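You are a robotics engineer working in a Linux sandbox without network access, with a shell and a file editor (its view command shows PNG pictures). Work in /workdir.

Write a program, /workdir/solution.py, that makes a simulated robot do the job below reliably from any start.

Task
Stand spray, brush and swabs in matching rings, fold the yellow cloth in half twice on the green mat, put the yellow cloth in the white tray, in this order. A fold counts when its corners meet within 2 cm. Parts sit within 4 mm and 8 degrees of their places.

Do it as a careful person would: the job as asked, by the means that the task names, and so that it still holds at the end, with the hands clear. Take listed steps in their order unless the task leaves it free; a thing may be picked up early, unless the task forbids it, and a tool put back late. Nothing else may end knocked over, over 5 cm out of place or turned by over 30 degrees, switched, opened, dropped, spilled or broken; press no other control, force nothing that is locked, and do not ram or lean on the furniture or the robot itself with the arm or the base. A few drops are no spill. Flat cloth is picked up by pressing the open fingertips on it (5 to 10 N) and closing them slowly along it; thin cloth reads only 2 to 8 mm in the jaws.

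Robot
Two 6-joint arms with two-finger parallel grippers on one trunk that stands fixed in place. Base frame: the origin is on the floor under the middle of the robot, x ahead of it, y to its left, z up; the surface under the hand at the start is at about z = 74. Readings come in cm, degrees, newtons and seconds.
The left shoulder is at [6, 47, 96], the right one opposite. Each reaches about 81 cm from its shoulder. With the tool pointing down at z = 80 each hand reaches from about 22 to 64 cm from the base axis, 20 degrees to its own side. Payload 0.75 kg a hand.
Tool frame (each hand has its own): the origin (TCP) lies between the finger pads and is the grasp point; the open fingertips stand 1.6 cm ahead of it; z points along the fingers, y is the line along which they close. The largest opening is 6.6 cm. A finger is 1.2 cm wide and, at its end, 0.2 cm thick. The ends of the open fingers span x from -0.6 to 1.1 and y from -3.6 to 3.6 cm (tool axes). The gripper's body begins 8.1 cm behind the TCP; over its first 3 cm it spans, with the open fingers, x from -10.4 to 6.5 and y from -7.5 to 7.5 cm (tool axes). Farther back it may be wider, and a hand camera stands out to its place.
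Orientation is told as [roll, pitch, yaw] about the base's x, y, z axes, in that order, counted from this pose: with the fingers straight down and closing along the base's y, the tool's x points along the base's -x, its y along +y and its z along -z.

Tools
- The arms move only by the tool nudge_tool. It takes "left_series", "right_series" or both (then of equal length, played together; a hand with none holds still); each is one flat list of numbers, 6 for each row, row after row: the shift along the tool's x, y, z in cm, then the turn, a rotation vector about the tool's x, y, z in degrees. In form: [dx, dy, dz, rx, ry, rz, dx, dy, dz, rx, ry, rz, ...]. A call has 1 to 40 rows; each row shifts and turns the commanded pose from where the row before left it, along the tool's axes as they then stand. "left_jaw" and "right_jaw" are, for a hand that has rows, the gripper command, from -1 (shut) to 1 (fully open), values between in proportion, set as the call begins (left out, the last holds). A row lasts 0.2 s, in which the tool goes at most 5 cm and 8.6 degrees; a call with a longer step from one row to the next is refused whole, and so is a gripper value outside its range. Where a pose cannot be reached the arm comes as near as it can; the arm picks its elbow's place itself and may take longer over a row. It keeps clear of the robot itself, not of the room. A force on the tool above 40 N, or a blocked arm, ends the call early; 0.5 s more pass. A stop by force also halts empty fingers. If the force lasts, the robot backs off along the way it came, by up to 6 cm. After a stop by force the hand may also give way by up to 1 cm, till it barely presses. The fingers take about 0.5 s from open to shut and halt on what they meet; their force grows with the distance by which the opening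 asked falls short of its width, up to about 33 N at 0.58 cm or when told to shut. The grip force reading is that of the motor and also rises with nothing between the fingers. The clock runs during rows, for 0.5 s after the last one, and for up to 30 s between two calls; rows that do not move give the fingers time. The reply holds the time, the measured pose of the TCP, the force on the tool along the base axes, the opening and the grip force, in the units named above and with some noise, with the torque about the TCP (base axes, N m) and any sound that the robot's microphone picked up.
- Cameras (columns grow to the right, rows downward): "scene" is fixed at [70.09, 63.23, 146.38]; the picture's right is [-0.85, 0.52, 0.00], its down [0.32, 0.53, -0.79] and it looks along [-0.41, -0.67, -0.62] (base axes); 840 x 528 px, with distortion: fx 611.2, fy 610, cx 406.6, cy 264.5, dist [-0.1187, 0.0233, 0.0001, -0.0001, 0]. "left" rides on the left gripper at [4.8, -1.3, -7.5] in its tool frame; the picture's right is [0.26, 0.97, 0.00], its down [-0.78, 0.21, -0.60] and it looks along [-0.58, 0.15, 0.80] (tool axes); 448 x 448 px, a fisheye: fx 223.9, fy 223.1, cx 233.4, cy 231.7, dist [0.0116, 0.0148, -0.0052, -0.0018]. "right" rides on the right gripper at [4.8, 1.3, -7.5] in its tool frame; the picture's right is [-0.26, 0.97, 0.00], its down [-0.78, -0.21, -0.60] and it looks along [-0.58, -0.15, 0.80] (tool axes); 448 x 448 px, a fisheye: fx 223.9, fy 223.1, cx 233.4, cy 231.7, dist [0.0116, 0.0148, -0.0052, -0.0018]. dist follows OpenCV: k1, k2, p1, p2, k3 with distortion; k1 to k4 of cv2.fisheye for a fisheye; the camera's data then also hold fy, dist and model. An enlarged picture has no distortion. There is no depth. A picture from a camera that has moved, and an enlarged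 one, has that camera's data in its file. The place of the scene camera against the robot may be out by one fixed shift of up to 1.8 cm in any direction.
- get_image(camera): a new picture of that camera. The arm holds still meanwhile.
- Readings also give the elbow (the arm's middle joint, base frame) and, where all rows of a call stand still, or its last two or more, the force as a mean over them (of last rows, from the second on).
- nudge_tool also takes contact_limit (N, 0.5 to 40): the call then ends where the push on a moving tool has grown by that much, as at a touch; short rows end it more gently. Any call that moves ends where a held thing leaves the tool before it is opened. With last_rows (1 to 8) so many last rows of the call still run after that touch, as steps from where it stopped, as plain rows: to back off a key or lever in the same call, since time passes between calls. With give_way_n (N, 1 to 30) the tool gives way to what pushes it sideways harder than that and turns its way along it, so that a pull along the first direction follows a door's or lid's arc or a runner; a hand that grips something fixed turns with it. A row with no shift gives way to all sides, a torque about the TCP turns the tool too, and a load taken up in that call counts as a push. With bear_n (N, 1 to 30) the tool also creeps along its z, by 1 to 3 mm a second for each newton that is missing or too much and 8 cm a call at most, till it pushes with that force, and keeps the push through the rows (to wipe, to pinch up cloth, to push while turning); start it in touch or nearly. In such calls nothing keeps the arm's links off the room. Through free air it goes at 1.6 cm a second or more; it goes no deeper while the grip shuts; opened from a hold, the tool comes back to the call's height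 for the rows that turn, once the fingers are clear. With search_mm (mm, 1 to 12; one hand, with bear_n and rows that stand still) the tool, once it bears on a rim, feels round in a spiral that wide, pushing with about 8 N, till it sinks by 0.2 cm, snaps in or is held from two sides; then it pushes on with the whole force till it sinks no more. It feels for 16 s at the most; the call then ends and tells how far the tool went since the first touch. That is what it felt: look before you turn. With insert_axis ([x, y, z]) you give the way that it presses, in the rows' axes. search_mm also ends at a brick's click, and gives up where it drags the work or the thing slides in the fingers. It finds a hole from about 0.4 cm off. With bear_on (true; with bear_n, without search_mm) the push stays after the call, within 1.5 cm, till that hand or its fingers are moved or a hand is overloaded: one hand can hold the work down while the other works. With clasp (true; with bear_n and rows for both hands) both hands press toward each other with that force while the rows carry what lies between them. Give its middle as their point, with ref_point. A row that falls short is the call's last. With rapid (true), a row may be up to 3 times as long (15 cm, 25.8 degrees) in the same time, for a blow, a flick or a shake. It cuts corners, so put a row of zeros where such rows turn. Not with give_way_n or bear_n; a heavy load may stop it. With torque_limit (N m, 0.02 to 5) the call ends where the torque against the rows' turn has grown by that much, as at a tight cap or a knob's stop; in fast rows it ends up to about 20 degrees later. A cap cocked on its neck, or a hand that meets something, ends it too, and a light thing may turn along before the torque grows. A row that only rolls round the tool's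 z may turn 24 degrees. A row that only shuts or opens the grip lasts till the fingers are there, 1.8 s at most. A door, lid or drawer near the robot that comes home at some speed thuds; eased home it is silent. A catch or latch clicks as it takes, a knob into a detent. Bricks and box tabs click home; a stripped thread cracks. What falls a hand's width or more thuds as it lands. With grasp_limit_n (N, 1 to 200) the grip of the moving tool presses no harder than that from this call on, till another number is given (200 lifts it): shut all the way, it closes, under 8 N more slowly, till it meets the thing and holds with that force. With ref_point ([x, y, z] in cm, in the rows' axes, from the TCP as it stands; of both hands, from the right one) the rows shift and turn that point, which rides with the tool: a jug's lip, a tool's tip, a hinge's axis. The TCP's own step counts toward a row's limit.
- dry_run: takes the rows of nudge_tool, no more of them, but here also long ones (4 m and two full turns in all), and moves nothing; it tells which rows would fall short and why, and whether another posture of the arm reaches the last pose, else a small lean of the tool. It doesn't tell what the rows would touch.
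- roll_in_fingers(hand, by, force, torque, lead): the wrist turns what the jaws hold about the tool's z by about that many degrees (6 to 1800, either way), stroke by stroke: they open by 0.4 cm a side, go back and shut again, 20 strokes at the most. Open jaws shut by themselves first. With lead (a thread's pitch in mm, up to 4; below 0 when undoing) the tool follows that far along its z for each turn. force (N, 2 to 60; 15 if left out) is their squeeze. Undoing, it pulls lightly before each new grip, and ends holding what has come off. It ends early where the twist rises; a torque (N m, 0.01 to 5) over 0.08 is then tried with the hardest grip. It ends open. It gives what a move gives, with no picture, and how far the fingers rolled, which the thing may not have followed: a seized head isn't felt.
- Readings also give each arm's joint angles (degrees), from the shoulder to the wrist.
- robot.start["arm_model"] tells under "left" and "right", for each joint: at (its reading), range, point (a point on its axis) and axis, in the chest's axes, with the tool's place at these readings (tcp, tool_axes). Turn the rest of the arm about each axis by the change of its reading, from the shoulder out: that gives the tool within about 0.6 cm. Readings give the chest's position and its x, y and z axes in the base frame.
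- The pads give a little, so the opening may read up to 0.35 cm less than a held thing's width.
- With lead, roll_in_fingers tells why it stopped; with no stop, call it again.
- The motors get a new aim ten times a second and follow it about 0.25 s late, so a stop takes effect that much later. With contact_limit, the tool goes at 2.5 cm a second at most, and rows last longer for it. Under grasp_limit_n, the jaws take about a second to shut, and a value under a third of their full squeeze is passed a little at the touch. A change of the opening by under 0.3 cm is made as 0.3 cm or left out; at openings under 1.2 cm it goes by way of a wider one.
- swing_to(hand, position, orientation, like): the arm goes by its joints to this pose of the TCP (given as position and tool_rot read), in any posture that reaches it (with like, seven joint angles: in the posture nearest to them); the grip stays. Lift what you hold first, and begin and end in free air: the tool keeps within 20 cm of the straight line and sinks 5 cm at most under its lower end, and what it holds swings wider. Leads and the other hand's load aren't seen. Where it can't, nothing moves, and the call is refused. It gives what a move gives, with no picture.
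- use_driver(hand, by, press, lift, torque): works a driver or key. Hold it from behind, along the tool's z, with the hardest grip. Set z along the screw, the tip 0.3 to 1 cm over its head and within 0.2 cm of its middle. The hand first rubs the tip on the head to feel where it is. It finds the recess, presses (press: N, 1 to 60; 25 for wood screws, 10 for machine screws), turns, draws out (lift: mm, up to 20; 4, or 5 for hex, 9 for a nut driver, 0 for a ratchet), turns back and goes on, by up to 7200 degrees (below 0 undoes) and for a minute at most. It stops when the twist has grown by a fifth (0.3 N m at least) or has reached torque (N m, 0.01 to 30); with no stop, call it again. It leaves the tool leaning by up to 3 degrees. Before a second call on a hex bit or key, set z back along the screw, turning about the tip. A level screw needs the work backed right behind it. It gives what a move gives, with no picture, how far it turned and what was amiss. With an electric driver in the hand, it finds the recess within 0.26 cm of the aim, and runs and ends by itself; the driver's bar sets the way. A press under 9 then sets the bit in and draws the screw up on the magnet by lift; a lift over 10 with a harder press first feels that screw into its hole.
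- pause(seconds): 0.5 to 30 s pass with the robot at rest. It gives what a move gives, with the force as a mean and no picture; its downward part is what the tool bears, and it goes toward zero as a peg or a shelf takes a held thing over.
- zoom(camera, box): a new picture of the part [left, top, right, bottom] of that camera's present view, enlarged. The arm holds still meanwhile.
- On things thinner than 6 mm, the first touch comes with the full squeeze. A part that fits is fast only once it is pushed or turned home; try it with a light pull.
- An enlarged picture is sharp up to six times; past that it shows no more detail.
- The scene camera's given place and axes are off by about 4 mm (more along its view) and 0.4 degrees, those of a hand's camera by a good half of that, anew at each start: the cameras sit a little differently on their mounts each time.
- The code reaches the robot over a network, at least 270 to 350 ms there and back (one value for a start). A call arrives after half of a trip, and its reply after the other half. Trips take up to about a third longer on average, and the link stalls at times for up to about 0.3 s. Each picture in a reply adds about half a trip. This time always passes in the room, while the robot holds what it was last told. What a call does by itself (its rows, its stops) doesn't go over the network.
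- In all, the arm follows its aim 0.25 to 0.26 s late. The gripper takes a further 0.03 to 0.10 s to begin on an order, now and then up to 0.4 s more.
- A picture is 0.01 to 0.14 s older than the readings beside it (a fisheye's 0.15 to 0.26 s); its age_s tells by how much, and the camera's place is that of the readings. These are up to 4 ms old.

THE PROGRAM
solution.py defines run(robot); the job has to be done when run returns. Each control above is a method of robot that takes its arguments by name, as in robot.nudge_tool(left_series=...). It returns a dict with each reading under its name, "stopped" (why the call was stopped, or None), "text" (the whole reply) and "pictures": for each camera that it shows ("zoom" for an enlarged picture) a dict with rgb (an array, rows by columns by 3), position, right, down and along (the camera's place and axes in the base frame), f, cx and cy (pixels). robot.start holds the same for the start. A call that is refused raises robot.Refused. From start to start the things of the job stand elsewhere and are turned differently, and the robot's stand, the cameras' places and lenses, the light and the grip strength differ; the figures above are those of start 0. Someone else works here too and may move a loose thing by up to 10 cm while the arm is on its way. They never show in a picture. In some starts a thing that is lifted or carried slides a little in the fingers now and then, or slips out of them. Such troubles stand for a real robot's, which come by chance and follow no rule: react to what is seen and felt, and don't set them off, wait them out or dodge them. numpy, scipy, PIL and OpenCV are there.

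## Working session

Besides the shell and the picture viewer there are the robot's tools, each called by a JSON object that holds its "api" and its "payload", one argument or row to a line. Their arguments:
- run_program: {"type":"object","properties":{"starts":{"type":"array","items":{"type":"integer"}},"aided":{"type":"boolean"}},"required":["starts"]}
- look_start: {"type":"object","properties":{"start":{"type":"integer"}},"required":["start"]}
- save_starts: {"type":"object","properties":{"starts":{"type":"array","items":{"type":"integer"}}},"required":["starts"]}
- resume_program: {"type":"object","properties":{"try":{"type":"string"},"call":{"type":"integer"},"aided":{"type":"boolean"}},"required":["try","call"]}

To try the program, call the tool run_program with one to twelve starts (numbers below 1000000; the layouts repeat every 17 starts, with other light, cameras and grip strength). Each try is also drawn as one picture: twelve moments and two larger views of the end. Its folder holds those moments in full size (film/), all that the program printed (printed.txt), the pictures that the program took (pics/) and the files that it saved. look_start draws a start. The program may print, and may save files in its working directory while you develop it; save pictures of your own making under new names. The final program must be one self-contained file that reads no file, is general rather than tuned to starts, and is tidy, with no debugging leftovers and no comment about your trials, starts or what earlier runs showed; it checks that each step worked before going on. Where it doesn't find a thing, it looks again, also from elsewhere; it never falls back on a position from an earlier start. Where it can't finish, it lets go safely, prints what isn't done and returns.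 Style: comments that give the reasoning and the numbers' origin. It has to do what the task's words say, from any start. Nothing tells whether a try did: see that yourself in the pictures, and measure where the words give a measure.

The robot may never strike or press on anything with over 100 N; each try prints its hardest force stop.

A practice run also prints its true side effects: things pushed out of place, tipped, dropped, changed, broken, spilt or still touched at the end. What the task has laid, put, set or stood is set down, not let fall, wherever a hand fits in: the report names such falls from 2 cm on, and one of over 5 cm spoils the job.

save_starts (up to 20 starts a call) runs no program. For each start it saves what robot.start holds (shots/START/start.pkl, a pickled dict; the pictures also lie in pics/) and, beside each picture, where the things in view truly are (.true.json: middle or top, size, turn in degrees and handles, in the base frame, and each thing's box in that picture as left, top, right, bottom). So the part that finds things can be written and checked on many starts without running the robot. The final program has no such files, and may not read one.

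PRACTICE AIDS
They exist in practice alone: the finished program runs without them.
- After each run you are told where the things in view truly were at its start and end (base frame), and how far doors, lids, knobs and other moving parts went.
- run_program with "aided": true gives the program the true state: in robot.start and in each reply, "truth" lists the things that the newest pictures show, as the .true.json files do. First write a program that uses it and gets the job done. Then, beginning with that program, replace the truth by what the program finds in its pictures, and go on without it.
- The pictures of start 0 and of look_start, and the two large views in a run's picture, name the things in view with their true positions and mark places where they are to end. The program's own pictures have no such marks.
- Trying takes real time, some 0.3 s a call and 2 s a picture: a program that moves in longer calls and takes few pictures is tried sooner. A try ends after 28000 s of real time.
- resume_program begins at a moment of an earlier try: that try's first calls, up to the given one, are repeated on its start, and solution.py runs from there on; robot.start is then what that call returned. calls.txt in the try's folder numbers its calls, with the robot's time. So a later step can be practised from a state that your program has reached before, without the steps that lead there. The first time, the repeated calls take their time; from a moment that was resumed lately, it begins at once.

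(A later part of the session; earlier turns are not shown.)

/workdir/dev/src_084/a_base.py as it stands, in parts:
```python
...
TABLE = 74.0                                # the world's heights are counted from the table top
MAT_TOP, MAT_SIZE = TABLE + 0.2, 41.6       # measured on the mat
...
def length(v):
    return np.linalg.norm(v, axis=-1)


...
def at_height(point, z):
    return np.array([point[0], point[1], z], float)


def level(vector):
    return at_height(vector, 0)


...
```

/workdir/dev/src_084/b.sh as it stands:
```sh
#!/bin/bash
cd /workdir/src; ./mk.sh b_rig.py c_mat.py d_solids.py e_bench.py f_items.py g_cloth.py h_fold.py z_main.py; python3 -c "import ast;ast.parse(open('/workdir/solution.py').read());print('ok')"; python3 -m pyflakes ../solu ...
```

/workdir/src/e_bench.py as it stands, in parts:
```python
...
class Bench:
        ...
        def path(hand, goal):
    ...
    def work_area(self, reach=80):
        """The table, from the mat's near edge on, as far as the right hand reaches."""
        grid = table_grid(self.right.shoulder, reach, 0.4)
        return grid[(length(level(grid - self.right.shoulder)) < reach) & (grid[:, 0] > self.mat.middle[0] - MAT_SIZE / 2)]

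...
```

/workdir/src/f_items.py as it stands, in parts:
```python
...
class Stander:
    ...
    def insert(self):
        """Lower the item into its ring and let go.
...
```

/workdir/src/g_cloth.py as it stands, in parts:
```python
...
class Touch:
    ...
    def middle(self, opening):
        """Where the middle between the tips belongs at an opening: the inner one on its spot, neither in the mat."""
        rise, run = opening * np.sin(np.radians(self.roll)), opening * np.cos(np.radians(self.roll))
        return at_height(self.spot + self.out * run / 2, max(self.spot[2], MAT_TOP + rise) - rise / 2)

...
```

{"api": "run_program", "payload": {
  "starts": [100148,100149,100150,100151,100152,100153,100154,100155],
  "aided": true
}}

```text
start 100148: the program ran to its end; ended at 7 s after 6 calls; force stops 0; side effects: none; picture: runs/087_start100148/film.png
truly, at the start (base frame, cm): screen spray middle [67.2, -24.4, 79.6], turned -13.0 degrees; dust brush middle [61.3, -25.4, 78.2], turned -84.0 degrees; swab tube middle [62.6, -31.8, 78.0], turned 173.0 degrees; yellow cloth middle [46.0, 10.0, 74.3], its own corners [[29.6, 26.9, 74.3], [29.3, -5.4, 74.3], [61.6, -6.2, 74.3], [61.8, 26.1, 74.3]], 100% lying open; green mat top [47.3, 8.0, 74.2], turned 90.0 degrees; white tray top [39.1, -25.0, 74.4], turned 90.0 degrees; battery cell middle [38.8, -43.0, 75.5], turned 90.0 degrees; battery cell middle [34.8, -43.0, 75.5], turned -90.0 degrees; white tray middle [41.8, -25.0, 75.7], turned -90.0 degrees; battery cell middle [42.8, -43.0, 75.5], turned 90.0 degrees; battery cell middle [46.8, -43.0, 75.5], turned -90.0 degrees; cell rest middle [44.8, -43.0, 74.5], turned -90.0 degrees; battery cell middle [50.8, -43.0, 75.5],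 turned -90.0 degrees; battery cell middle [54.8, -43.0, 75.5], turned 90.0 degrees; lower battery shell middle [44.8, -64.0, 74.6], turned -90.0 degrees
truly, at the end (base frame, cm): screen spray middle [67.2, -24.4, 79.6], turned -13.0 degrees; dust brush middle [61.3, -25.4, 78.2], turned -84.0 degrees; swab tube middle [62.6, -31.8, 78.0], turned 173.0 degrees; yellow cloth middle [46.0, 10.0, 74.3], its own corners [[29.6, 26.9, 74.3], [29.3, -5.4, 74.3], [61.6, -6.2, 74.3], [61.8, 26.1, 74.3]], 100% lying open; green mat top [47.3, 8.0, 74.2], turned 90.0 degrees; white tray top [39.1, -25.0, 74.4], turned 90.0 degrees; white tray middle [41.8, -25.0, 75.7], turned -90.0 degrees; port board middle [48.8, 58.8, 75.6], turned -90.0 degrees; loudspeaker middle [54.7, 58.8, 75.7], turned -90.0 degrees; phone battery middle [48.7, 65.4, 75.7], turned -90.0 degrees; module rest middle [53.3, 63.0, 74.7], turned -90.0 degrees; battery cell middle [34.8, -43.0, 75.5], turned -90.0 degrees; battery cell middle [38.8, -43.0, 75.5], turned 90.0 degrees; battery cell middle [42.8, -43.0, 75.5], turned 90.0 degrees; battery cell middle [46.8, -43.0, 75.5], turned -90.0 degrees; cell rest middle [44.8, -43.0, 74.5], turned -90.0 degrees

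start 100149: the program ran to its end; ended at 7 s after 6 calls; force stops 0; side effects: none; picture: runs/087_start100149/film.png
truly, at the start (base frame, cm): screen spray middle [71.4, -23.9, 79.6], turned 0.0 degrees; dust brush middle [58.7, -35.9, 78.2], turned -178.0 degrees; swab tube middle [58.8, -26.3, 78.0], turned -145.0 degrees; yellow cloth middle [50.5, -1.5, 74.3], its own corners [[31.9, 13.1, 74.3], [35.9, -18.9, 74.3], [68.0, -15.5, 74.3], [64.0, 16.5, 74.3]], 100% lying open; green mat top [47.3, -2.0, 74.2], turned 90.0 degrees; white tray top [39.1, -35.0, 74.4], turned 90.0 degrees; white tray middle [41.8, -35.0, 75.7], turned -90.0 degrees; battery cell middle [42.8, -53.0, 75.5], turned 90.0 degrees; battery cell middle [46.8, -53.0, 75.5], turned -90.0 degrees; battery cell middle [38.8, -53.0, 75.5], turned 90.0 degrees; battery cell middle [50.8, -53.0, 75.5], turned -90.0 degrees; cell rest middle [44.8, -53.0, 74.5], turned -90.0 degrees; battery cell middle [34.8, -53.0, 75.5], turned -90.0 degrees; battery cell middle [54.8, -53.0, 75.5], turned 90.0 degrees; lower battery shell middle [44.8, -74.0, 74.6], turned -90.0 degrees; upper battery shell middle [56.3, -74.0, 74.7], turned -90.0 degrees
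truly, at the end (base frame, cm): screen spray middle [71.4, -23.9, 79.6], turned 0.0 degrees; dust brush middle [58.7, -35.9, 78.2], turned -178.0 degrees; swab tube middle [58.8, -26.3, 78.0], turned -145.0 degrees; yellow cloth middle [50.5, -1.5, 74.3], its own corners [[31.9, 13.1, 74.3], [35.9, -18.9, 74.3], [68.0, -15.5, 74.3], [64.0, 16.5, 74.3]], 100% lying open; green mat top [47.3, -2.0, 74.2], turned 90.0 degrees; white tray top [39.1, -35.0, 74.4], turned 90.0 degrees; white tray middle [41.8, -35.0, 75.7], turned -90.0 degrees; module rest middle [53.3, 53.0, 74.7], turned -90.0 degrees; battery cell middle [34.8, -53.0, 75.5], turned -90.0 degrees; battery cell middle [38.8, -53.0, 75.5], turned 90.0 degrees; battery cell middle [42.8, -53.0, 75.5], turned 90.0 degrees; battery cell middle [46.8, -53.0, 75.5], turned -90.0 degrees; cell rest middle [44.8, -53.0, 74.5], turned -90.0 degrees; battery cell middle [50.8, -53.0, 75.5], turned -90.0 degrees; link strip middle [59.3, 53.4, 75.6], turned -90.0 degrees; battery cell middle [54.8, -53.0, 75.5], turned 90.0 degrees

start 100150: the program ran to its end; ended at 9 s after 6 calls; force stops 0; side effects: none; picture: runs/087_start100150/film.png
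truly, at the start (base frame, cm): screen spray middle [63.0, -22.0, 79.6], turned 85.0 degrees; dust brush middle [58.3, -20.8, 78.2], turned 3.0 degrees; swab tube middle [67.3, -28.1, 78.0], turned 127.0 degrees; yellow cloth middle [45.0, 7.6, 74.3], its own corners [[26.8, 22.7, 74.3], [30.0, -9.4, 74.3], [62.2, -6.9, 74.3], [58.9, 25.3, 74.3]], 100% lying open; green mat top [47.3, 8.0, 74.2], turned 90.0 degrees; white tray top [39.1, -25.0, 74.4], turned 90.0 degrees; minus contact middle [35.6, -83.1, 75.5], turned -90.0 degrees; bridge contact middle [42.2, -83.1, 75.5], turned -90.0 degrees; contact rest middle [44.8, -85.5, 74.5], turned -90.0 degrees; lower battery shell middle [44.8, -64.0, 74.6], turned -90.0 degrees; white tray middle [41.8, -25.0, 75.7], turned -90.0 degrees; upper battery shell middle [56.3, -64.0, 74.7], turned -90.0 degrees; battery cell middle [34.8, -43.0, 75.5], turned -90.0 degrees; battery cell middle [38.8, -43.0, 75.5], turned 90.0 degrees
truly, at the end (base frame, cm): screen spray middle [63.0, -22.0, 79.6], turned 85.0 degrees; dust brush middle [58.3, -20.8, 78.2], turned 3.0 degrees; swab tube middle [67.3, -28.1, 78.0], turned 127.0 degrees; yellow cloth middle [45.0, 7.6, 74.3], its own corners [[26.8, 22.7, 74.3], [30.0, -9.4, 74.3], [62.2, -6.9, 74.3], [58.9, 25.3, 74.3]], 100% lying open; white tray top [39.1, -25.0, 74.4], turned 90.0 degrees; white tray middle [41.8, -25.0, 75.7], turned -90.0 degrees; port board middle [48.8, 58.8, 75.6], turned -90.0 degrees; loudspeaker middle [54.7, 58.8, 75.7], turned -90.0 degrees; phone battery middle [48.7, 65.4, 75.7], turned -90.0 degrees; module rest middle [53.3, 63.0, 74.7], turned -90.0 degrees; battery cell middle [38.8, -43.0, 75.5], turned 90.0 degrees; battery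 cell middle [42.8, -43.0, 75.5], turned 90.0 degrees; battery cell middle [34.8, -43.0, 75.5], turned -90.0 degrees; battery cell middle [46.8, -43.0, 75.5], turned -90.0 degrees; cell rest middle [44.8, -43.0, 74.5], turned -90.0 degrees; battery cell middle [50.8, -43.0, 75.5], turned -90.0 degrees

start 100151: the program ran to its end; ended at 9 s after 6 calls; force stops 0; side effects: none; picture: runs/087_start100151/film.png
truly, at the start (base frame, cm): screen spray middle [63.7, -40.5, 79.6], turned -136.0 degrees; dust brush middle [59.7, -25.6, 78.2], turned -145.0 degrees; swab tube middle [68.8, -22.5, 78.0], turned -136.0 degrees; yellow cloth middle [47.5, 6.2, 74.3], its own corners [[29.7, 21.9, 74.3], [32.0, -10.4, 74.3], [64.2, -8.8, 74.3], [62.0, 23.4, 74.3]], 100% lying open; green mat top [47.3, 3.0, 74.2], turned 90.0 degrees; white tray top [39.1, -30.0, 74.4], turned 90.0 degrees; minus contact middle [35.6, -88.1, 75.5], turned -90.0 degrees; bridge contact middle [42.2, -88.1, 75.5], turned -90.0 degrees; lower battery shell middle [44.8, -69.0, 74.6], turned -90.0 degrees; contact rest middle [44.8, -90.5, 74.5], turned -90.0 degrees; battery cell middle [34.8, -48.0, 75.5], turned -90.0 degrees; upper battery shell middle [56.3, -69.0, 74.7], turned -90.0 degrees; battery cell middle [38.8, -48.0, 75.5], turned 90.0 degrees; battery cell middle [42.8, -48.0, 75.5], turned 90.0 degrees
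truly, at the end (base frame, cm): screen spray middle [63.7, -40.5, 79.6], turned -136.0 degrees; dust brush middle [59.7, -25.6, 78.2], turned -145.0 degrees; swab tube middle [68.8, -22.5, 78.0], turned -136.0 degrees; yellow cloth middle [47.5, 6.2, 74.3], its own corners [[29.7, 21.9, 74.3], [32.0, -10.4, 74.3], [64.2, -8.8, 74.3], [62.0, 23.4, 74.3]], 100% lying open; green mat top [47.3, 3.0, 74.2], turned 90.0 degrees; white tray top [39.1, -30.0, 74.4], turned 90.0 degrees; white tray middle [41.8, -30.0, 75.7], turned -90.0 degrees; port board middle [48.8, 53.8, 75.6], turned -90.0 degrees; loudspeaker middle [54.7, 53.8, 75.7], turned -90.0 degrees; phone battery middle [48.7, 60.4, 75.7], turned -90.0 degrees; module rest middle [53.3, 58.0, 74.7], turned -90.0 degrees; battery cell middle [34.8, -48.0, 75.5], turned -90.0 degrees; battery cell middle [38.8, -48.0, 75.5], turned 90.0 degrees; battery cell middle [42.8, -48.0, 75.5], turned 90.0 degrees; cell rest middle [44.8, -48.0, 74.5], turned -90.0 degrees; battery cell middle [46.8, -48.0, 75.5], turned -90.0 degrees

start 100152: the program ran to its end; ended at 7 s after 6 calls; force stops 0; side effects: none; picture: runs/087_start100152/film.png
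truly, at the start (base frame, cm): screen spray middle [72.9, -24.1, 79.6], turned 88.0 degrees; dust brush middle [60.4, -28.3, 78.2], turned -36.0 degrees; swab tube middle [61.7, -41.7, 78.0], turned 133.0 degrees; yellow cloth middle [48.7, -3.0, 74.3], its own corners [[29.2, 10.5, 74.3], [35.2, -21.3, 74.3], [67.0, -16.0, 74.3], [61.1, 15.8, 74.3]], 100% lying open; green mat top [47.3, -2.0, 74.2], turned 90.0 degrees; white tray top [39.1, -35.0, 74.4], turned 90.0 degrees; battery cell middle [42.8, -53.0, 75.5], turned 90.0 degrees; battery cell middle [38.8, -53.0, 75.5], turned 90.0 degrees; battery cell middle [46.8, -53.0, 75.5], turned -90.0 degrees; white tray middle [41.8, -35.0, 75.7], turned -90.0 degrees; battery cell middle [34.8, -53.0, 75.5], turned -90.0 degrees; cell rest middle [44.8, -53.0, 74.5], turned -90.0 degrees; battery cell middle [50.8, -53.0, 75.5], turned -90.0 degrees; battery cell middle [54.8, -53.0, 75.5], turned 90.0 degrees; lower battery shell middle [44.8, -74.0, 74.6], turned -90.0 degrees
truly, at the end (base frame, cm): screen spray middle [72.9, -24.1, 79.6], turned 88.0 degrees; dust brush middle [60.4, -28.3, 78.2], turned -36.0 degrees; swab tube middle [61.7, -41.7, 78.0], turned 133.0 degrees; yellow cloth middle [48.7, -3.0, 74.3], its own corners [[29.2, 10.5, 74.3], [35.2, -21.3, 74.3], [67.0, -16.0, 74.3], [61.1, 15.8, 74.3]], 100% lying open; green mat top [47.3, -2.0, 74.2], turned 90.0 degrees; white tray top [39.1, -35.0, 74.4], turned 90.0 degrees; white tray middle [41.8, -35.0, 75.7], turned -90.0 degrees; phone battery middle [48.7, 55.4, 75.7], turned -90.0 degrees; module rest middle [53.3, 53.0, 74.7], turned -90.0 degrees; battery cell middle [34.8, -53.0, 75.5], turned -90.0 degrees; battery cell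 middle [38.8, -53.0, 75.5], turned 90.0 degrees; battery cell middle [42.8, -53.0, 75.5], turned 90.0 degrees; battery cell middle [46.8, -53.0, 75.5], turned -90.0 degrees; cell rest middle [44.8, -53.0, 74.5], turned -90.0 degrees; battery cell middle [50.8, -53.0, 75.5], turned -90.0 degrees

start 100153: the program ran to its end; ended at 7 s after 6 calls; force stops 0; side effects: none; picture: runs/087_start100153/film.png
truly, at the start (base frame, cm): screen spray middle [61.7, -24.2, 79.6], turned 8.0 degrees; dust brush middle [62.6, -29.8, 78.2], turned 40.0 degrees; swab tube middle [70.8, -25.1, 78.0], turned -26.0 degrees; yellow cloth middle [49.1, 4.6, 74.3], its own corners [[30.7, 19.5, 74.3], [34.2, -12.6, 74.3], [66.4, -9.7, 74.3], [62.9, 22.4, 74.3]], 100% lying open; green mat top [47.3, 8.0, 74.2], turned 90.0 degrees; white tray top [39.1, -25.0, 74.4], turned 90.0 degrees; battery cell middle [42.8, -43.0, 75.5], turned 90.0 degrees; battery cell middle [38.8, -43.0, 75.5], turned 90.0 degrees; battery cell middle [46.8, -43.0, 75.5], turned -90.0 degrees; battery cell middle [34.8, -43.0, 75.5], turned -90.0 degrees; cell rest middle [44.8, -43.0, 74.5], turned -90.0 degrees; battery cell middle [50.8, -43.0, 75.5], turned -90.0 degrees; white tray middle [41.8, -25.0, 75.7], turned -90.0 degrees; battery cell middle [54.8, -43.0, 75.5], turned 90.0 degrees; lower battery shell middle [44.8, -64.0, 74.6], turned -90.0 degrees; upper battery shell middle [56.3, -64.0, 74.7], turned -90.0 degrees
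truly, at the end (base frame, cm): screen spray middle [61.7, -24.2, 79.6], turned 8.0 degrees; dust brush middle [62.6, -29.8, 78.2], turned 40.0 degrees; swab tube middle [70.8, -25.1, 78.0], turned -26.0 degrees; yellow cloth middle [49.1, 4.6, 74.3], its own corners [[30.7, 19.5, 74.3], [34.2, -12.6, 74.3], [66.4, -9.7, 74.3], [62.9, 22.4, 74.3]], 100% lying open; green mat top [47.3, 8.0, 74.2], turned 90.0 degrees; white tray top [39.1, -25.0, 74.4], turned 90.0 degrees; white tray middle [41.8, -25.0, 75.7], turned -90.0 degrees; port board middle [48.8, 58.8, 75.6], turned -90.0 degrees; phone battery middle [48.7, 65.4, 75.7], turned -90.0 degrees; battery cell middle [38.8, -43.0, 75.5], turned 90.0 degrees; battery cell middle [34.8, -43.0, 75.5], turned -90.0 degrees; battery cell middle [42.8, -43.0, 75.5], turned 90.0 degrees; module rest middle [53.3, 63.0, 74.7], turned -90.0 degrees; battery cell middle [46.8, -43.0, 75.5], turned -90.0 degrees; cell rest middle [44.8, -43.0, 74.5], turned -90.0 degrees; battery cell middle [50.8, -43.0, 75.5], turned -90.0 degrees

start 100154: the program ran to its end; ended at 10 s after 6 calls; force stops 0; side effects: none; picture: runs/087_start100154/film.png
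truly, at the start (base frame, cm): screen spray middle [67.1, -28.9, 79.6], turned -89.0 degrees; dust brush middle [61.1, -39.8, 78.2], turned 88.0 degrees; swab tube middle [60.5, -25.8, 78.0], turned -92.0 degrees; yellow cloth middle [49.2, 7.8, 74.3], its own corners [[32.6, 24.6, 74.3], [32.7, -7.7, 74.3], [65.0, -8.3, 74.3], [64.9, 24.0, 74.3]], 100% lying open; green mat top [47.3, 8.0, 74.2], turned 90.0 degrees; white tray top [39.1, -25.0, 74.4], turned 90.0 degrees; minus contact middle [35.6, -83.1, 75.5], turned -90.0 degrees; bridge contact middle [42.2, -83.1, 75.5], turned -90.0 degrees; contact rest middle [44.8, -85.5, 74.5], turned -90.0 degrees; lower battery shell middle [44.8, -64.0, 74.6], turned -90.0 degrees; white tray middle [41.8, -25.0, 75.7], turned -90.0 degrees; upper battery shell middle [56.3, -64.0, 74.7], turned -90.0 degrees; battery cell middle [34.8, -43.0, 75.5], turned -90.0 degrees; battery cell middle [38.8, -43.0, 75.5], turned 90.0 degrees
truly, at the end (base frame, cm): screen spray middle [67.1, -28.9, 79.6], turned -89.0 degrees; dust brush middle [61.1, -39.8, 78.2], turned 88.0 degrees; swab tube middle [60.5, -25.8, 78.0], turned -92.0 degrees; yellow cloth middle [49.2, 7.8, 74.3], its own corners [[32.6, 24.6, 74.3], [32.7, -7.7, 74.3], [65.0, -8.3, 74.3], [64.9, 24.0, 74.3]], 100% lying open; green mat top [47.3, 8.0, 74.2], turned 90.0 degrees; white tray top [39.1, -25.0, 74.4], turned 90.0 degrees; white tray middle [41.8, -25.0, 75.7], turned -90.0 degrees; port board middle [48.8, 58.8, 75.6], turned -90.0 degrees; loudspeaker middle [54.7, 58.8, 75.7], turned -90.0 degrees; phone battery middle [48.7, 65.4, 75.7], turned -90.0 degrees; module rest middle [53.3, 63.0, 74.7], turned -90.0 degrees; battery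 cell middle [38.8, -43.0, 75.5], turned 90.0 degrees; battery cell middle [34.8, -43.0, 75.5], turned -90.0 degrees; battery cell middle [42.8, -43.0, 75.5], turned 90.0 degrees; battery cell middle [46.8, -43.0, 75.5], turned -90.0 degrees; cell rest middle [44.8, -43.0, 74.5], turned -90.0 degrees

start 100155: the program ran to its end; ended at 8 s after 6 calls; force stops 0; side effects: none; picture: runs/087_start100155/film.png
truly, at the start (base frame, cm): screen spray middle [59.1, -27.2, 79.6], turned 175.0 degrees; dust brush middle [71.4, -20.6, 78.2], turned 16.0 degrees; swab tube middle [63.7, -17.4, 78.0], turned 33.0 degrees; yellow cloth middle [46.0, 5.9, 74.3], its own corners [[28.0, 21.3, 74.3], [30.7, -10.9, 74.3], [62.9, -8.9, 74.3], [60.3, 23.3, 74.3]], 100% lying open; green mat top [47.3, 8.0, 74.2], turned 90.0 degrees; white tray top [39.1, -25.0, 74.4], turned 90.0 degrees; white tray middle [41.8, -25.0, 75.7], turned -90.0 degrees; battery cell middle [34.8, -43.0, 75.5], turned -90.0 degrees; battery cell middle [38.8, -43.0, 75.5], turned 90.0 degrees; battery cell middle [42.8, -43.0, 75.5], turned 90.0 degrees; battery cell middle [46.8, -43.0, 75.5], turned -90.0 degrees; cell rest middle [44.8, -43.0, 74.5], turned -90.0 degrees; battery cell middle [50.8, -43.0, 75.5], turned -90.0 degrees; battery cell middle [54.8, -43.0, 75.5], turned 90.0 degrees
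truly, at the end (base frame, cm): screen spray middle [59.1, -27.2, 79.6], turned 175.0 degrees; dust brush middle [71.4, -20.6, 78.2], turned 16.0 degrees; swab tube middle [63.7, -17.4, 78.0], turned 33.0 degrees; yellow cloth middle [46.0, 5.9, 74.3], its own corners [[28.0, 21.3, 74.3], [30.7, -10.9, 74.3], [62.9, -8.9, 74.3], [60.3, 23.3, 74.3]], 100% lying open; green mat top [47.3, 8.0, 74.2], turned 90.0 degrees; white tray top [39.1, -25.0, 74.4], turned 90.0 degrees; white tray middle [41.8, -25.0, 75.7], turned -90.0 degrees; port board middle [48.8, 58.8, 75.6], turned -90.0 degrees; phone battery middle [48.7, 65.4, 75.7], turned -90.0 degrees; battery cell middle [38.8, -43.0, 75.5], turned 90.0 degrees; battery cell middle [34.8, -43.0, 75.5], turned -90.0 degrees; battery cell middle [42.8, -43.0, 75.5], turned 90.0 degrees; module rest middle [53.3, 63.0, 74.7], turned -90.0 degrees; battery cell middle [46.8, -43.0, 75.5], turned -90.0 degrees; cell rest middle [44.8, -43.0, 74.5], turned -90.0 degrees; battery cell middle [50.8, -43.0, 75.5], turned -90.0 degrees
```

```bash
cd /workdir/src; tail -1 ../runs/087_start100148/out.txt | tail -c 200; python3 - <<'E'
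import sys; sys.path.insert(0,'../dev'); from ed import sub
sub('e_bench.py','''        return grid[(length(level(grid - self.right.shoulder)) < reach) & (grid[:, 0] > self.mat.middle[0] - MAT_SIZE / 2)]''','''        grid = grid[length(grid - at_height(self.right.shoulder, TABLE)) < reach]
        return grid[grid[:, 0] > self.mat.middle[0] - MAT_SIZE / 2]''')
E
./mk.sh b_rig.py c_mat.py d_solids.py e_bench.py f_items.py x_drop.py
```

```text
^^^^^^^^^^^^^^^^^^^^^^^^^^^ ValueError: setting an array element with a sequence. The requested array has an inhomogeneous shape after 1 dimensions. The detected shape was (3,) + inhomogeneous part. 
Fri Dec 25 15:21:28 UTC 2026
```

{"api": "run_program", "payload": {
  "starts": [100148,100149,100150,100151,100152,100153,100154,100155],
  "aided": true
}}

```text
start 100148: the program ran to its end; ended at 646 s after 304 calls; force stops 0; side effects: none; picture: runs/088_start100148/film.png
truly, at the start (base frame, cm): screen spray middle [67.2, -24.4, 79.6], turned -13.0 degrees; dust brush middle [61.3, -25.4, 78.2], turned -84.0 degrees; swab tube middle [62.6, -31.8, 78.0], turned 173.0 degrees; yellow cloth middle [46.0, 10.0, 74.3], its own corners [[29.6, 26.9, 74.3], [29.3, -5.4, 74.3], [61.6, -6.2, 74.3], [61.8, 26.1, 74.3]], 100% lying open; green mat top [47.3, 8.0, 74.2], turned 90.0 degrees; white tray top [39.1, -25.0, 74.4], turned 90.0 degrees; battery cell middle [38.8, -43.0, 75.5], turned 90.0 degrees; battery cell middle [34.8, -43.0, 75.5], turned -90.0 degrees; white tray middle [41.8, -25.0, 75.7], turned -90.0 degrees; battery cell middle [42.8, -43.0, 75.5], turned 90.0 degrees; battery cell middle [46.8, -43.0, 75.5], turned -90.0 degrees; cell rest middle [44.8, -43.0, 74.5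], turned -90.0 degrees; battery cell middle [50.8, -43.0, 75.5], turned -90.0 degrees; battery cell middle [54.8, -43.0, 75.5], turned 90.0 degrees; lower battery shell middle [44.8, -64.0, 74.6], turned -90.0 degrees
truly, at the end (base frame, cm): screen spray middle [51.9, -18.0, 80.0], turned 20.0 degrees; dust brush middle [51.9, -24.6, 78.6], turned -27.0 degrees; swab tube middle [52.0, -30.7, 78.4], turned 166.0 degrees; yellow cloth middle [46.0, 10.0, 74.3], its own corners [[29.6, 26.9, 74.3], [29.3, -5.4, 74.3], [61.6, -6.2, 74.3], [61.8, 26.1, 74.3]], 100% lying open; green mat top [47.3, 8.0, 74.2], turned 90.0 degrees; white tray top [39.1, -24.5, 74.4], turned 91.0 degrees; white tray middle [41.8, -24.5, 75.7], turned -89.0 degrees; battery cell middle [39.0, -43.4, 75.5], turned 90.0 degrees; battery cell middle [34.8, -43.0, 75.5], turned -90.0 degrees; battery cell middle [42.8, -43.0, 75.5], turned 90.0 degrees; cell rest middle [44.8, -43.0, 74.5], turned -90.0 degrees; battery cell middle [46.8, -43.0, 75.5], turned -90.0 degrees; battery cell middle [50.9, -42.6, 75.5], turned -89.0 degrees; battery cell middle [54.8, -43.0, 75.5], turned 90.0 degrees; port board middle [48.8, 58.8, 75.6], turned -90.0 degrees; lower battery shell middle [44.8, -64.0, 74.6], turned -90.0 degrees

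start 100149: the program ran to its end; ended at 623 s after 277 calls; force stops 0; side effects: none; picture: runs/088_start100149/film.png
truly, at the start (base frame, cm): screen spray middle [71.4, -23.9, 79.6], turned 0.0 degrees; dust brush middle [58.7, -35.9, 78.2], turned -178.0 degrees; swab tube middle [58.8, -26.3, 78.0], turned -145.0 degrees; yellow cloth middle [50.5, -1.5, 74.3], its own corners [[31.9, 13.1, 74.3], [35.9, -18.9, 74.3], [68.0, -15.5, 74.3], [64.0, 16.5, 74.3]], 100% lying open; green mat top [47.3, -2.0, 74.2], turned 90.0 degrees; white tray top [39.1, -35.0, 74.4], turned 90.0 degrees; white tray middle [41.8, -35.0, 75.7], turned -90.0 degrees; battery cell middle [42.8, -53.0, 75.5], turned 90.0 degrees; battery cell middle [46.8, -53.0, 75.5], turned -90.0 degrees; battery cell middle [38.8, -53.0, 75.5], turned 90.0 degrees; battery cell middle [50.8, -53.0, 75.5], turned -90.0 degrees; cell rest middle [44.8, -53.0, 74.5], turned -90.0 degrees; battery cell middle [34.8, -53.0, 75.5], turned -90.0 degrees; battery cell middle [54.8, -53.0, 75.5], turned 90.0 degrees; lower battery shell middle [44.8, -74.0, 74.6], turned -90.0 degrees; upper battery shell middle [56.3, -74.0, 74.7], turned -90.0 degrees
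truly, at the end (base frame, cm): screen spray middle [51.9, -28.6, 80.0], turned 98.0 degrees; dust brush middle [51.9, -35.2, 78.6], turned -165.0 degrees; swab tube middle [52.0, -41.5, 78.4], turned 99.0 degrees; yellow cloth middle [50.5, -1.5, 74.3], its own corners [[31.9, 13.1, 74.3], [35.9, -18.9, 74.3], [68.0, -15.5, 74.3], [64.0, 16.5, 74.3]], 100% lying open; green mat top [47.3, -2.0, 74.2], turned 90.0 degrees; white tray top [39.1, -35.0, 74.4], turned 90.0 degrees; white tray middle [41.8, -35.0, 75.7], turned -90.0 degrees; battery cell middle [38.8, -53.0, 75.5], turned 90.0 degrees; battery cell middle [42.8, -53.0, 75.5], turned 90.0 degrees; battery cell middle [34.8, -53.0, 75.5], turned -90.0 degrees; cell rest middle [44.8, -53.0, 74.5], turned -90.0 degrees; battery cell middle [46.8, -53.0, 75.5], turned -90.0 degrees; battery cell middle [50.8, -53.0, 75.5], turned -90.0 degrees; battery cell middle [54.8, -53.0, 75.5], turned 90.0 degrees; lower battery shell middle [44.8, -74.0, 74.6], turned -90.0 degrees; module rest middle [53.3, 53.0, 74.7], turned -90.0 degrees

start 100150: the program ran to its end; ended at 522 s after 245 calls; force stops 0; side effects: none; picture: runs/088_start100150/film.png
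truly, at the start (base frame, cm): screen spray middle [63.0, -22.0, 79.6], turned 85.0 degrees; dust brush middle [58.3, -20.8, 78.2], turned 3.0 degrees; swab tube middle [67.3, -28.1, 78.0], turned 127.0 degrees; yellow cloth middle [45.0, 7.6, 74.3], its own corners [[26.8, 22.7, 74.3], [30.0, -9.4, 74.3], [62.2, -6.9, 74.3], [58.9, 25.3, 74.3]], 100% lying open; green mat top [47.3, 8.0, 74.2], turned 90.0 degrees; white tray top [39.1, -25.0, 74.4], turned 90.0 degrees; minus contact middle [35.6, -83.1, 75.5], turned -90.0 degrees; bridge contact middle [42.2, -83.1, 75.5], turned -90.0 degrees; contact rest middle [44.8, -85.5, 74.5], turned -90.0 degrees; lower battery shell middle [44.8, -64.0, 74.6], turned -90.0 degrees; white tray middle [41.8, -25.0, 75.7], turned -90.0 degrees; upper battery shell middle [56.3, -64.0, 74.7], turned -90.0 degrees; battery cell middle [34.8, -43.0, 75.5], turned -90.0 degrees; battery cell middle [38.8, -43.0, 75.5], turned 90.0 degrees
truly, at the end (base frame, cm): screen spray middle [52.0, -18.5, 80.0], turned -136.0 degrees; dust brush middle [52.0, -25.3, 78.6], turned -69.0 degrees; swab tube middle [52.0, -31.4, 78.4], turned 149.0 degrees; yellow cloth middle [45.0, 7.6, 74.3], its own corners [[26.8, 22.7, 74.3], [30.0, -9.4, 74.3], [62.2, -6.9, 74.3], [58.9, 25.3, 74.3]], 100% lying open; green mat top [47.3, 8.0, 74.2], turned 90.0 degrees; white tray top [39.2, -25.0, 74.4], turned 90.0 degrees; white tray middle [41.9, -25.0, 75.7], turned -90.0 degrees; battery cell middle [38.8, -43.0, 75.5], turned 90.0 degrees; battery cell middle [34.8, -43.0, 75.5], turned -90.0 degrees; battery cell middle [42.8, -43.0, 75.5], turned 90.0 degrees; cell rest middle [44.8, -43.0, 74.5], turned -90.0 degrees; battery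 cell middle [46.8, -43.0, 75.5], turned -90.0 degrees; battery cell middle [50.8, -43.0, 75.5], turned -90.0 degrees; battery cell middle [54.8, -43.0, 75.5], turned 90.0 degrees; port board middle [48.8, 58.8, 75.6], turned -90.0 degrees; lower battery shell middle [44.8, -64.0, 74.6], turned -90.0 degrees

start 100151: the program ran to its end; ended at 655 s after 291 calls; force stops 0; side effects: none; picture: runs/088_start100151/film.png
truly, at the start (base frame, cm): screen spray middle [63.7, -40.5, 79.6], turned -136.0 degrees; dust brush middle [59.7, -25.6, 78.2], turned -145.0 degrees; swab tube middle [68.8, -22.5, 78.0], turned -136.0 degrees; yellow cloth middle [47.5, 6.2, 74.3], its own corners [[29.7, 21.9, 74.3], [32.0, -10.4, 74.3], [64.2, -8.8, 74.3], [62.0, 23.4, 74.3]], 100% lying open; green mat top [47.3, 3.0, 74.2], turned 90.0 degrees; white tray top [39.1, -30.0, 74.4], turned 90.0 degrees; minus contact middle [35.6, -88.1, 75.5], turned -90.0 degrees; bridge contact middle [42.2, -88.1, 75.5], turned -90.0 degrees; lower battery shell middle [44.8, -69.0, 74.6], turned -90.0 degrees; contact rest middle [44.8, -90.5, 74.5], turned -90.0 degrees; battery cell middle [34.8, -48.0, 75.5], turned -90.0 degrees; upper battery shell middle [56.3, -69.0, 74.7], turned -90.0 degrees; battery cell middle [38.8, -48.0, 75.5], turned 90.0 degrees; battery cell middle [42.8, -48.0, 75.5], turned 90.0 degrees
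truly, at the end (base frame, cm): screen spray middle [52.0, -23.5, 80.0], turned -115.0 degrees; dust brush middle [51.9, -30.2, 78.6], turned -18.0 degrees; swab tube middle [51.9, -36.3, 78.4], turned 50.0 degrees; yellow cloth middle [47.5, 6.2, 74.3], its own corners [[29.7, 21.9, 74.3], [32.0, -10.4, 74.3], [64.2, -8.8, 74.3], [62.0, 23.4, 74.3]], 100% lying open; green mat top [47.3, 3.0, 74.2], turned 90.0 degrees; white tray top [39.1, -30.0, 74.4], turned 90.0 degrees; white tray middle [41.8, -30.0, 75.7], turned -90.0 degrees; battery cell middle [38.8, -48.0, 75.5], turned 90.0 degrees; battery cell middle [34.7, -48.2, 75.5], turned -90.0 degrees; battery cell middle [42.8, -48.1, 75.5], turned 90.0 degrees; cell rest middle [44.8, -48.0, 74.5], turned -90.0 degrees; battery cell middle [46.8, -48.0, 75.5], turned -90.0 degrees; battery cell middle [50.8, -48.0, 75.5], turned -90.0 degrees; battery cell middle [54.8, -48.0, 75.5], turned 90.0 degrees; port board middle [48.8, 53.8, 75.6], turned -90.0 degrees; lower battery shell middle [44.8, -69.0, 74.6], turned -90.0 degrees

start 100152: the program ran to its end; ended at 245 s after 120 calls; force stops 0; side effects: none; picture: runs/088_start100152/film.png
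truly, at the start (base frame, cm): screen spray middle [72.9, -24.1, 79.6], turned 88.0 degrees; dust brush middle [60.4, -28.3, 78.2], turned -36.0 degrees; swab tube middle [61.7, -41.7, 78.0], turned 133.0 degrees; yellow cloth middle [48.7, -3.0, 74.3], its own corners [[29.2, 10.5, 74.3], [35.2, -21.3, 74.3], [67.0, -16.0, 74.3], [61.1, 15.8, 74.3]], 100% lying open; green mat top [47.3, -2.0, 74.2], turned 90.0 degrees; white tray top [39.1, -35.0, 74.4], turned 90.0 degrees; battery cell middle [42.8, -53.0, 75.5], turned 90.0 degrees; battery cell middle [38.8, -53.0, 75.5], turned 90.0 degrees; battery cell middle [46.8, -53.0, 75.5], turned -90.0 degrees; white tray middle [41.8, -35.0, 75.7], turned -90.0 degrees; battery cell middle [34.8, -53.0, 75.5], turned -90.0 degrees; cell rest middle [44.8, -53.0, 74.5], turned -90.0 degrees; battery cell middle [50.8, -53.0, 75.5], turned -90.0 degrees; battery cell middle [54.8, -53.0, 75.5], turned 90.0 degrees; lower battery shell middle [44.8, -74.0, 74.6], turned -90.0 degrees
truly, at the end (base frame, cm): screen spray middle [51.9, -28.6, 80.0], turned -162.0 degrees; dust brush middle [81.8, -48.2, 75.1], turned 126.0 degrees; swab tube middle [61.7, -41.7, 78.0], turned 133.0 degrees; yellow cloth middle [48.7, -3.0, 74.3], its own corners [[29.2, 10.5, 74.3], [35.2, -21.3, 74.3], [67.0, -16.0, 74.3], [61.1, 15.8, 74.3]], 100% lying open; green mat top [47.3, -2.0, 74.2], turned 90.0 degrees; white tray top [39.1, -35.0, 74.4], turned 90.0 degrees; battery leaflet middle [76.7, -74.0, 87.3], turned -90.0 degrees; battery cell middle [54.8, -53.0, 75.5], turned 90.0 degrees; battery cell middle [50.8, -53.0, 75.5], turned -90.0 degrees; battery cell middle [46.8, -53.0, 75.5], turned -90.0 degrees; cell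 rest middle [44.8, -53.0, 74.5], turned -90.0 degrees; upper battery shell middle [56.3, -74.0, 74.7], turned -90.0 degrees; battery cell middle [42.8, -53.0, 75.5], turned 90.0 degrees; phone battery middle [48.7, 55.4, 75.7], turned -90.0 degrees; white tray middle [41.8, -35.0, 75.7], turned -90.0 degrees; module rest middle [53.3, 53.0, 74.7], turned -90.0 degrees

start 100153: the program ran to its end; ended at 266 s after 146 calls; force stops 0; side effects: none; picture: runs/088_start100153/film.png
truly, at the start (base frame, cm): screen spray middle [61.7, -24.2, 79.6], turned 8.0 degrees; dust brush middle [62.6, -29.8, 78.2], turned 40.0 degrees; swab tube middle [70.8, -25.1, 78.0], turned -26.0 degrees; yellow cloth middle [49.1, 4.6, 74.3], its own corners [[30.7, 19.5, 74.3], [34.2, -12.6, 74.3], [66.4, -9.7, 74.3], [62.9, 22.4, 74.3]], 100% lying open; green mat top [47.3, 8.0, 74.2], turned 90.0 degrees; white tray top [39.1, -25.0, 74.4], turned 90.0 degrees; battery cell middle [42.8, -43.0, 75.5], turned 90.0 degrees; battery cell middle [38.8, -43.0, 75.5], turned 90.0 degrees; battery cell middle [46.8, -43.0, 75.5], turned -90.0 degrees; battery cell middle [34.8, -43.0, 75.5], turned -90.0 degrees; cell rest middle [44.8, -43.0, 74.5], turned -90.0 degrees; battery cell middle [50.8, -43.0, 75.5], turned -90.0 degrees; white tray middle [41.8, -25.0, 75.7], turned -90.0 degrees; battery cell middle [54.8, -43.0, 75.5], turned 90.0 degrees; lower battery shell middle [44.8, -64.0, 74.6], turned -90.0 degrees; upper battery shell middle [56.3, -64.0, 74.7], turned -90.0 degrees
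truly, at the end (base frame, cm): screen spray middle [51.9, -18.5, 80.0], turned 22.0 degrees; dust brush middle [53.1, -25.7, 81.6], turned 39.0 degrees; swab tube middle [51.9, -31.4, 78.4], turned -2.0 degrees; yellow cloth middle [49.1, 4.6, 74.3], its own corners [[30.7, 19.5, 74.3], [34.2, -12.6, 74.3], [66.4, -9.7, 74.3], [62.9, 22.4, 74.3]], 100% lying open; green mat top [47.3, 8.0, 74.2], turned 90.0 degrees; white tray top [39.1, -25.0, 74.4], turned 90.0 degrees; white tray middle [41.8, -25.0, 75.7], turned -90.0 degrees; battery cell middle [38.8, -43.0, 75.5], turned 90.0 degrees; battery cell middle [34.8, -43.0, 75.5], turned -90.0 degrees; battery cell middle [42.8, -43.0, 75.5], turned 90.0 degrees; cell rest middle [44.8, -43.0, 74.5], turned -90.0 degrees; battery cell middle [46.8, -43.0, 75.5], turned -90.0 degrees; battery cell middle [50.8, -43.0, 75.5], turned -90.0 degrees; battery cell middle [54.8, -43.0, 75.5], turned 90.0 degrees; port board middle [48.8, 58.8, 75.6], turned -90.0 degrees; lower battery shell middle [44.8, -64.0, 74.6], turned -90.0 degrees

start 100154: the program ran to its end; ended at 201 s after 97 calls; force stops 0; side effects: none; picture: runs/088_start100154/film.png
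truly, at the start (base frame, cm): screen spray middle [67.1, -28.9, 79.6], turned -89.0 degrees; dust brush middle [61.1, -39.8, 78.2], turned 88.0 degrees; swab tube middle [60.5, -25.8, 78.0], turned -92.0 degrees; yellow cloth middle [49.2, 7.8, 74.3], its own corners [[32.6, 24.6, 74.3], [32.7, -7.7, 74.3], [65.0, -8.3, 74.3], [64.9, 24.0, 74.3]], 100% lying open; green mat top [47.3, 8.0, 74.2], turned 90.0 degrees; white tray top [39.1, -25.0, 74.4], turned 90.0 degrees; minus contact middle [35.6, -83.1, 75.5], turned -90.0 degrees; bridge contact middle [42.2, -83.1, 75.5], turned -90.0 degrees; contact rest middle [44.8, -85.5, 74.5], turned -90.0 degrees; lower battery shell middle [44.8, -64.0, 74.6], turned -90.0 degrees; white tray middle [41.8, -25.0, 75.7], turned -90.0 degrees; upper battery shell middle [56.3, -64.0, 74.7], turned -90.0 degrees; battery cell middle [34.8, -43.0, 75.5], turned -90.0 degrees; battery cell middle [38.8, -43.0, 75.5], turned 90.0 degrees
truly, at the end (base frame, cm): screen spray middle [51.9, -18.5, 80.0], turned -63.0 degrees; dust brush middle [52.9, -28.6, 78.6], turned 86.0 degrees; swab tube middle [60.5, -25.8, 78.0], turned -92.0 degrees; yellow cloth middle [49.2, 7.8, 74.3], its own corners [[32.6, 24.6, 74.3], [32.7, -7.7, 74.3], [65.0, -8.3, 74.3], [64.9, 24.0, 74.3]], 100% lying open; green mat top [47.3, 8.0, 74.2], turned 90.0 degrees; white tray top [39.1, -25.0, 74.4], turned 90.0 degrees; white tray middle [41.8, -25.0, 75.7], turned -90.0 degrees; battery cell middle [50.8, -43.0, 75.5], turned -90.0 degrees; battery cell middle [54.8, -43.0, 75.5], turned 90.0 degrees; battery cell middle [46.8, -43.0, 75.5], turned -90.0 degrees; battery cell middle [42.8, -43.0, 75.5], turned 90.0 degrees; cell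 rest middle [44.8, -43.0, 74.5], turned -90.0 degrees; battery cell middle [38.8, -43.0, 75.5], turned 90.0 degrees; battery cell middle [34.8, -43.0, 75.5], turned -90.0 degrees; port board middle [48.8, 58.8, 75.6], turned -90.0 degrees; loudspeaker middle [54.7, 58.8, 75.7], turned -90.0 degrees

start 100155: the program ran to its end; ended at 408 s after 198 calls; force stops 0; side effects: none; picture: runs/088_start100155/film.png
truly, at the start (base frame, cm): screen spray middle [59.1, -27.2, 79.6], turned 175.0 degrees; dust brush middle [71.4, -20.6, 78.2], turned 16.0 degrees; swab tube middle [63.7, -17.4, 78.0], turned 33.0 degrees; yellow cloth middle [46.0, 5.9, 74.3], its own corners [[28.0, 21.3, 74.3], [30.7, -10.9, 74.3], [62.9, -8.9, 74.3], [60.3, 23.3, 74.3]], 100% lying open; green mat top [47.3, 8.0, 74.2], turned 90.0 degrees; white tray top [39.1, -25.0, 74.4], turned 90.0 degrees; white tray middle [41.8, -25.0, 75.7], turned -90.0 degrees; battery cell middle [34.8, -43.0, 75.5], turned -90.0 degrees; battery cell middle [38.8, -43.0, 75.5], turned 90.0 degrees; battery cell middle [42.8, -43.0, 75.5], turned 90.0 degrees; battery cell middle [46.8, -43.0, 75.5], turned -90.0 degrees; cell rest middle [44.8, -43.0, 74.5], turned -90.0 degrees; battery cell middle [50.8, -43.0, 75.5], turned -90.0 degrees; battery cell middle [54.8, -43.0, 75.5], turned 90.0 degrees
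truly, at the end (base frame, cm): screen spray middle [51.9, -18.5, 80.0], turned -136.0 degrees; dust brush middle [52.0, -25.1, 78.6], turned 34.0 degrees; swab tube middle [52.0, -31.3, 78.4], turned 31.0 degrees; yellow cloth middle [46.0, 5.9, 74.3], its own corners [[28.0, 21.3, 74.3], [30.7, -10.9, 74.3], [62.9, -8.9, 74.3], [60.3, 23.3, 74.3]], 100% lying open; green mat top [47.3, 8.0, 74.2], turned 90.0 degrees; white tray top [39.1, -25.0, 74.4], turned 90.0 degrees; white tray middle [41.8, -25.0, 75.7], turned -90.0 degrees; battery cell middle [38.8, -43.0, 75.5], turned 90.0 degrees; battery cell middle [34.8, -43.0, 75.5], turned -90.0 degrees; battery cell middle [42.8, -43.0, 75.5], turned 90.0 degrees; cell rest middle [44.8, -43.0, 74.5], turned -90.0 degrees; battery cell middle [46.8, -43.0, 75.5], turned -90.0 degrees; battery cell middle [50.8, -43.0, 75.5], turned -90.0 degrees; battery cell middle [54.8, -43.0, 75.5], turned 90.0 degrees; port board middle [48.8, 58.8, 75.6], turned -90.0 degrees; lower battery shell middle [44.8, -64.0, 74.6], turned -90.0 degrees
```

```bash
cd /workdir; ls src dev; wc -l src/*.py; cat src/b.sh src/mk.sh
```

```text
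dev:
c.sh
cam.py
cast.py
dr.py
e1.py
e2.py
e3.py
e4.py
e5.py
e6.py
e7.py
ed.py
f.sh
fit.py
g.sh
h_fold_058.py
hv.py
j1.py
j2.py
j3.py
kv.py
lean2.py
lean3.py
lean4.py
lib0.py
lib1.py
lp.sh
lv.py
mk.sh
mont.py
nipres.py
ortho.py
rs.py
s10.py
s11.py
s12.py
s13.py
s14.py
s15.py
s16.py
s17.py
s18.py
s2.py
s3.py
s4.py
s5.py
s6.py
s7.py
s8.py
s9.py
sh.py
sol_048.py
src_064
src_073
src_075
src_081
src_084
sum.py
t1.py
t10.py
t11.py
t12.py
t13.py
t14.py
t2.py
t3.py
t4.py
t5.py
t6.py
t7.py
t8.py
t9.py
t_fall.py
t_fall2.py
t_held.py
t_home.py
t_off.py
t_roll.py
t_traytouch.py
t_up.py
tip.py
u1.py
u2.py
u3.py
u4.py
v.sh
var.json
w1.py
w2.py
w3.py

src:
a_base.py
b.sh
b_rig.py
c.sh
c_mat.py
d_solids.py
dbg.py
e_bench.py
f_items.py
g_cloth.py
h_fold.py
mk.sh
old
x_all.py
x_drop.py
x_even.py
x_look.py
x_nip.py
x_shear.py
x_sq.py
x_swing.py
x_tilt.py
x_tmp.py
x_undo.py
z_cloth.py
z_items.py
z_main.py
   187 src/a_base.py
   261 src/b_rig.py
   110 src/c_mat.py
   340 src/d_solids.py
    61 src/dbg.py
   189 src/e_bench.py
   375 src/f_items.py
   309 src/g_cloth.py
   404 src/h_fold.py
   191 src/x_all.py
    22 src/x_drop.py
    29 src/x_even.py
    23 src/x_look.py
    29 src/x_nip.py
    35 src/x_shear.py
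    20 src/x_sq.py
   156 src/x_swing.py
    19 src/x_tilt.py
    29 src/x_tmp.py
    16 src/x_undo.py
    13 src/z_cloth.py
    12 src/z_items.py
    31 src/z_main.py
  2861 total
#!/bin/bash
cd /workdir/src; ./mk.sh b_rig.py c_mat.py d_solids.py e_bench.py f_items.py g_cloth.py h_fold.py z_main.py; python3 -c "import ast;ast.parse(open('/workdir/solution.py').read());print('ok')"; python3 -m pyflakes ../solution.py 2>&1 | head
#!/bin/bash
cd /workdir/src; cat a_base.py dbg.py "$@" > ../solution.py; python3 -m py_compile ../solution.py && date
```

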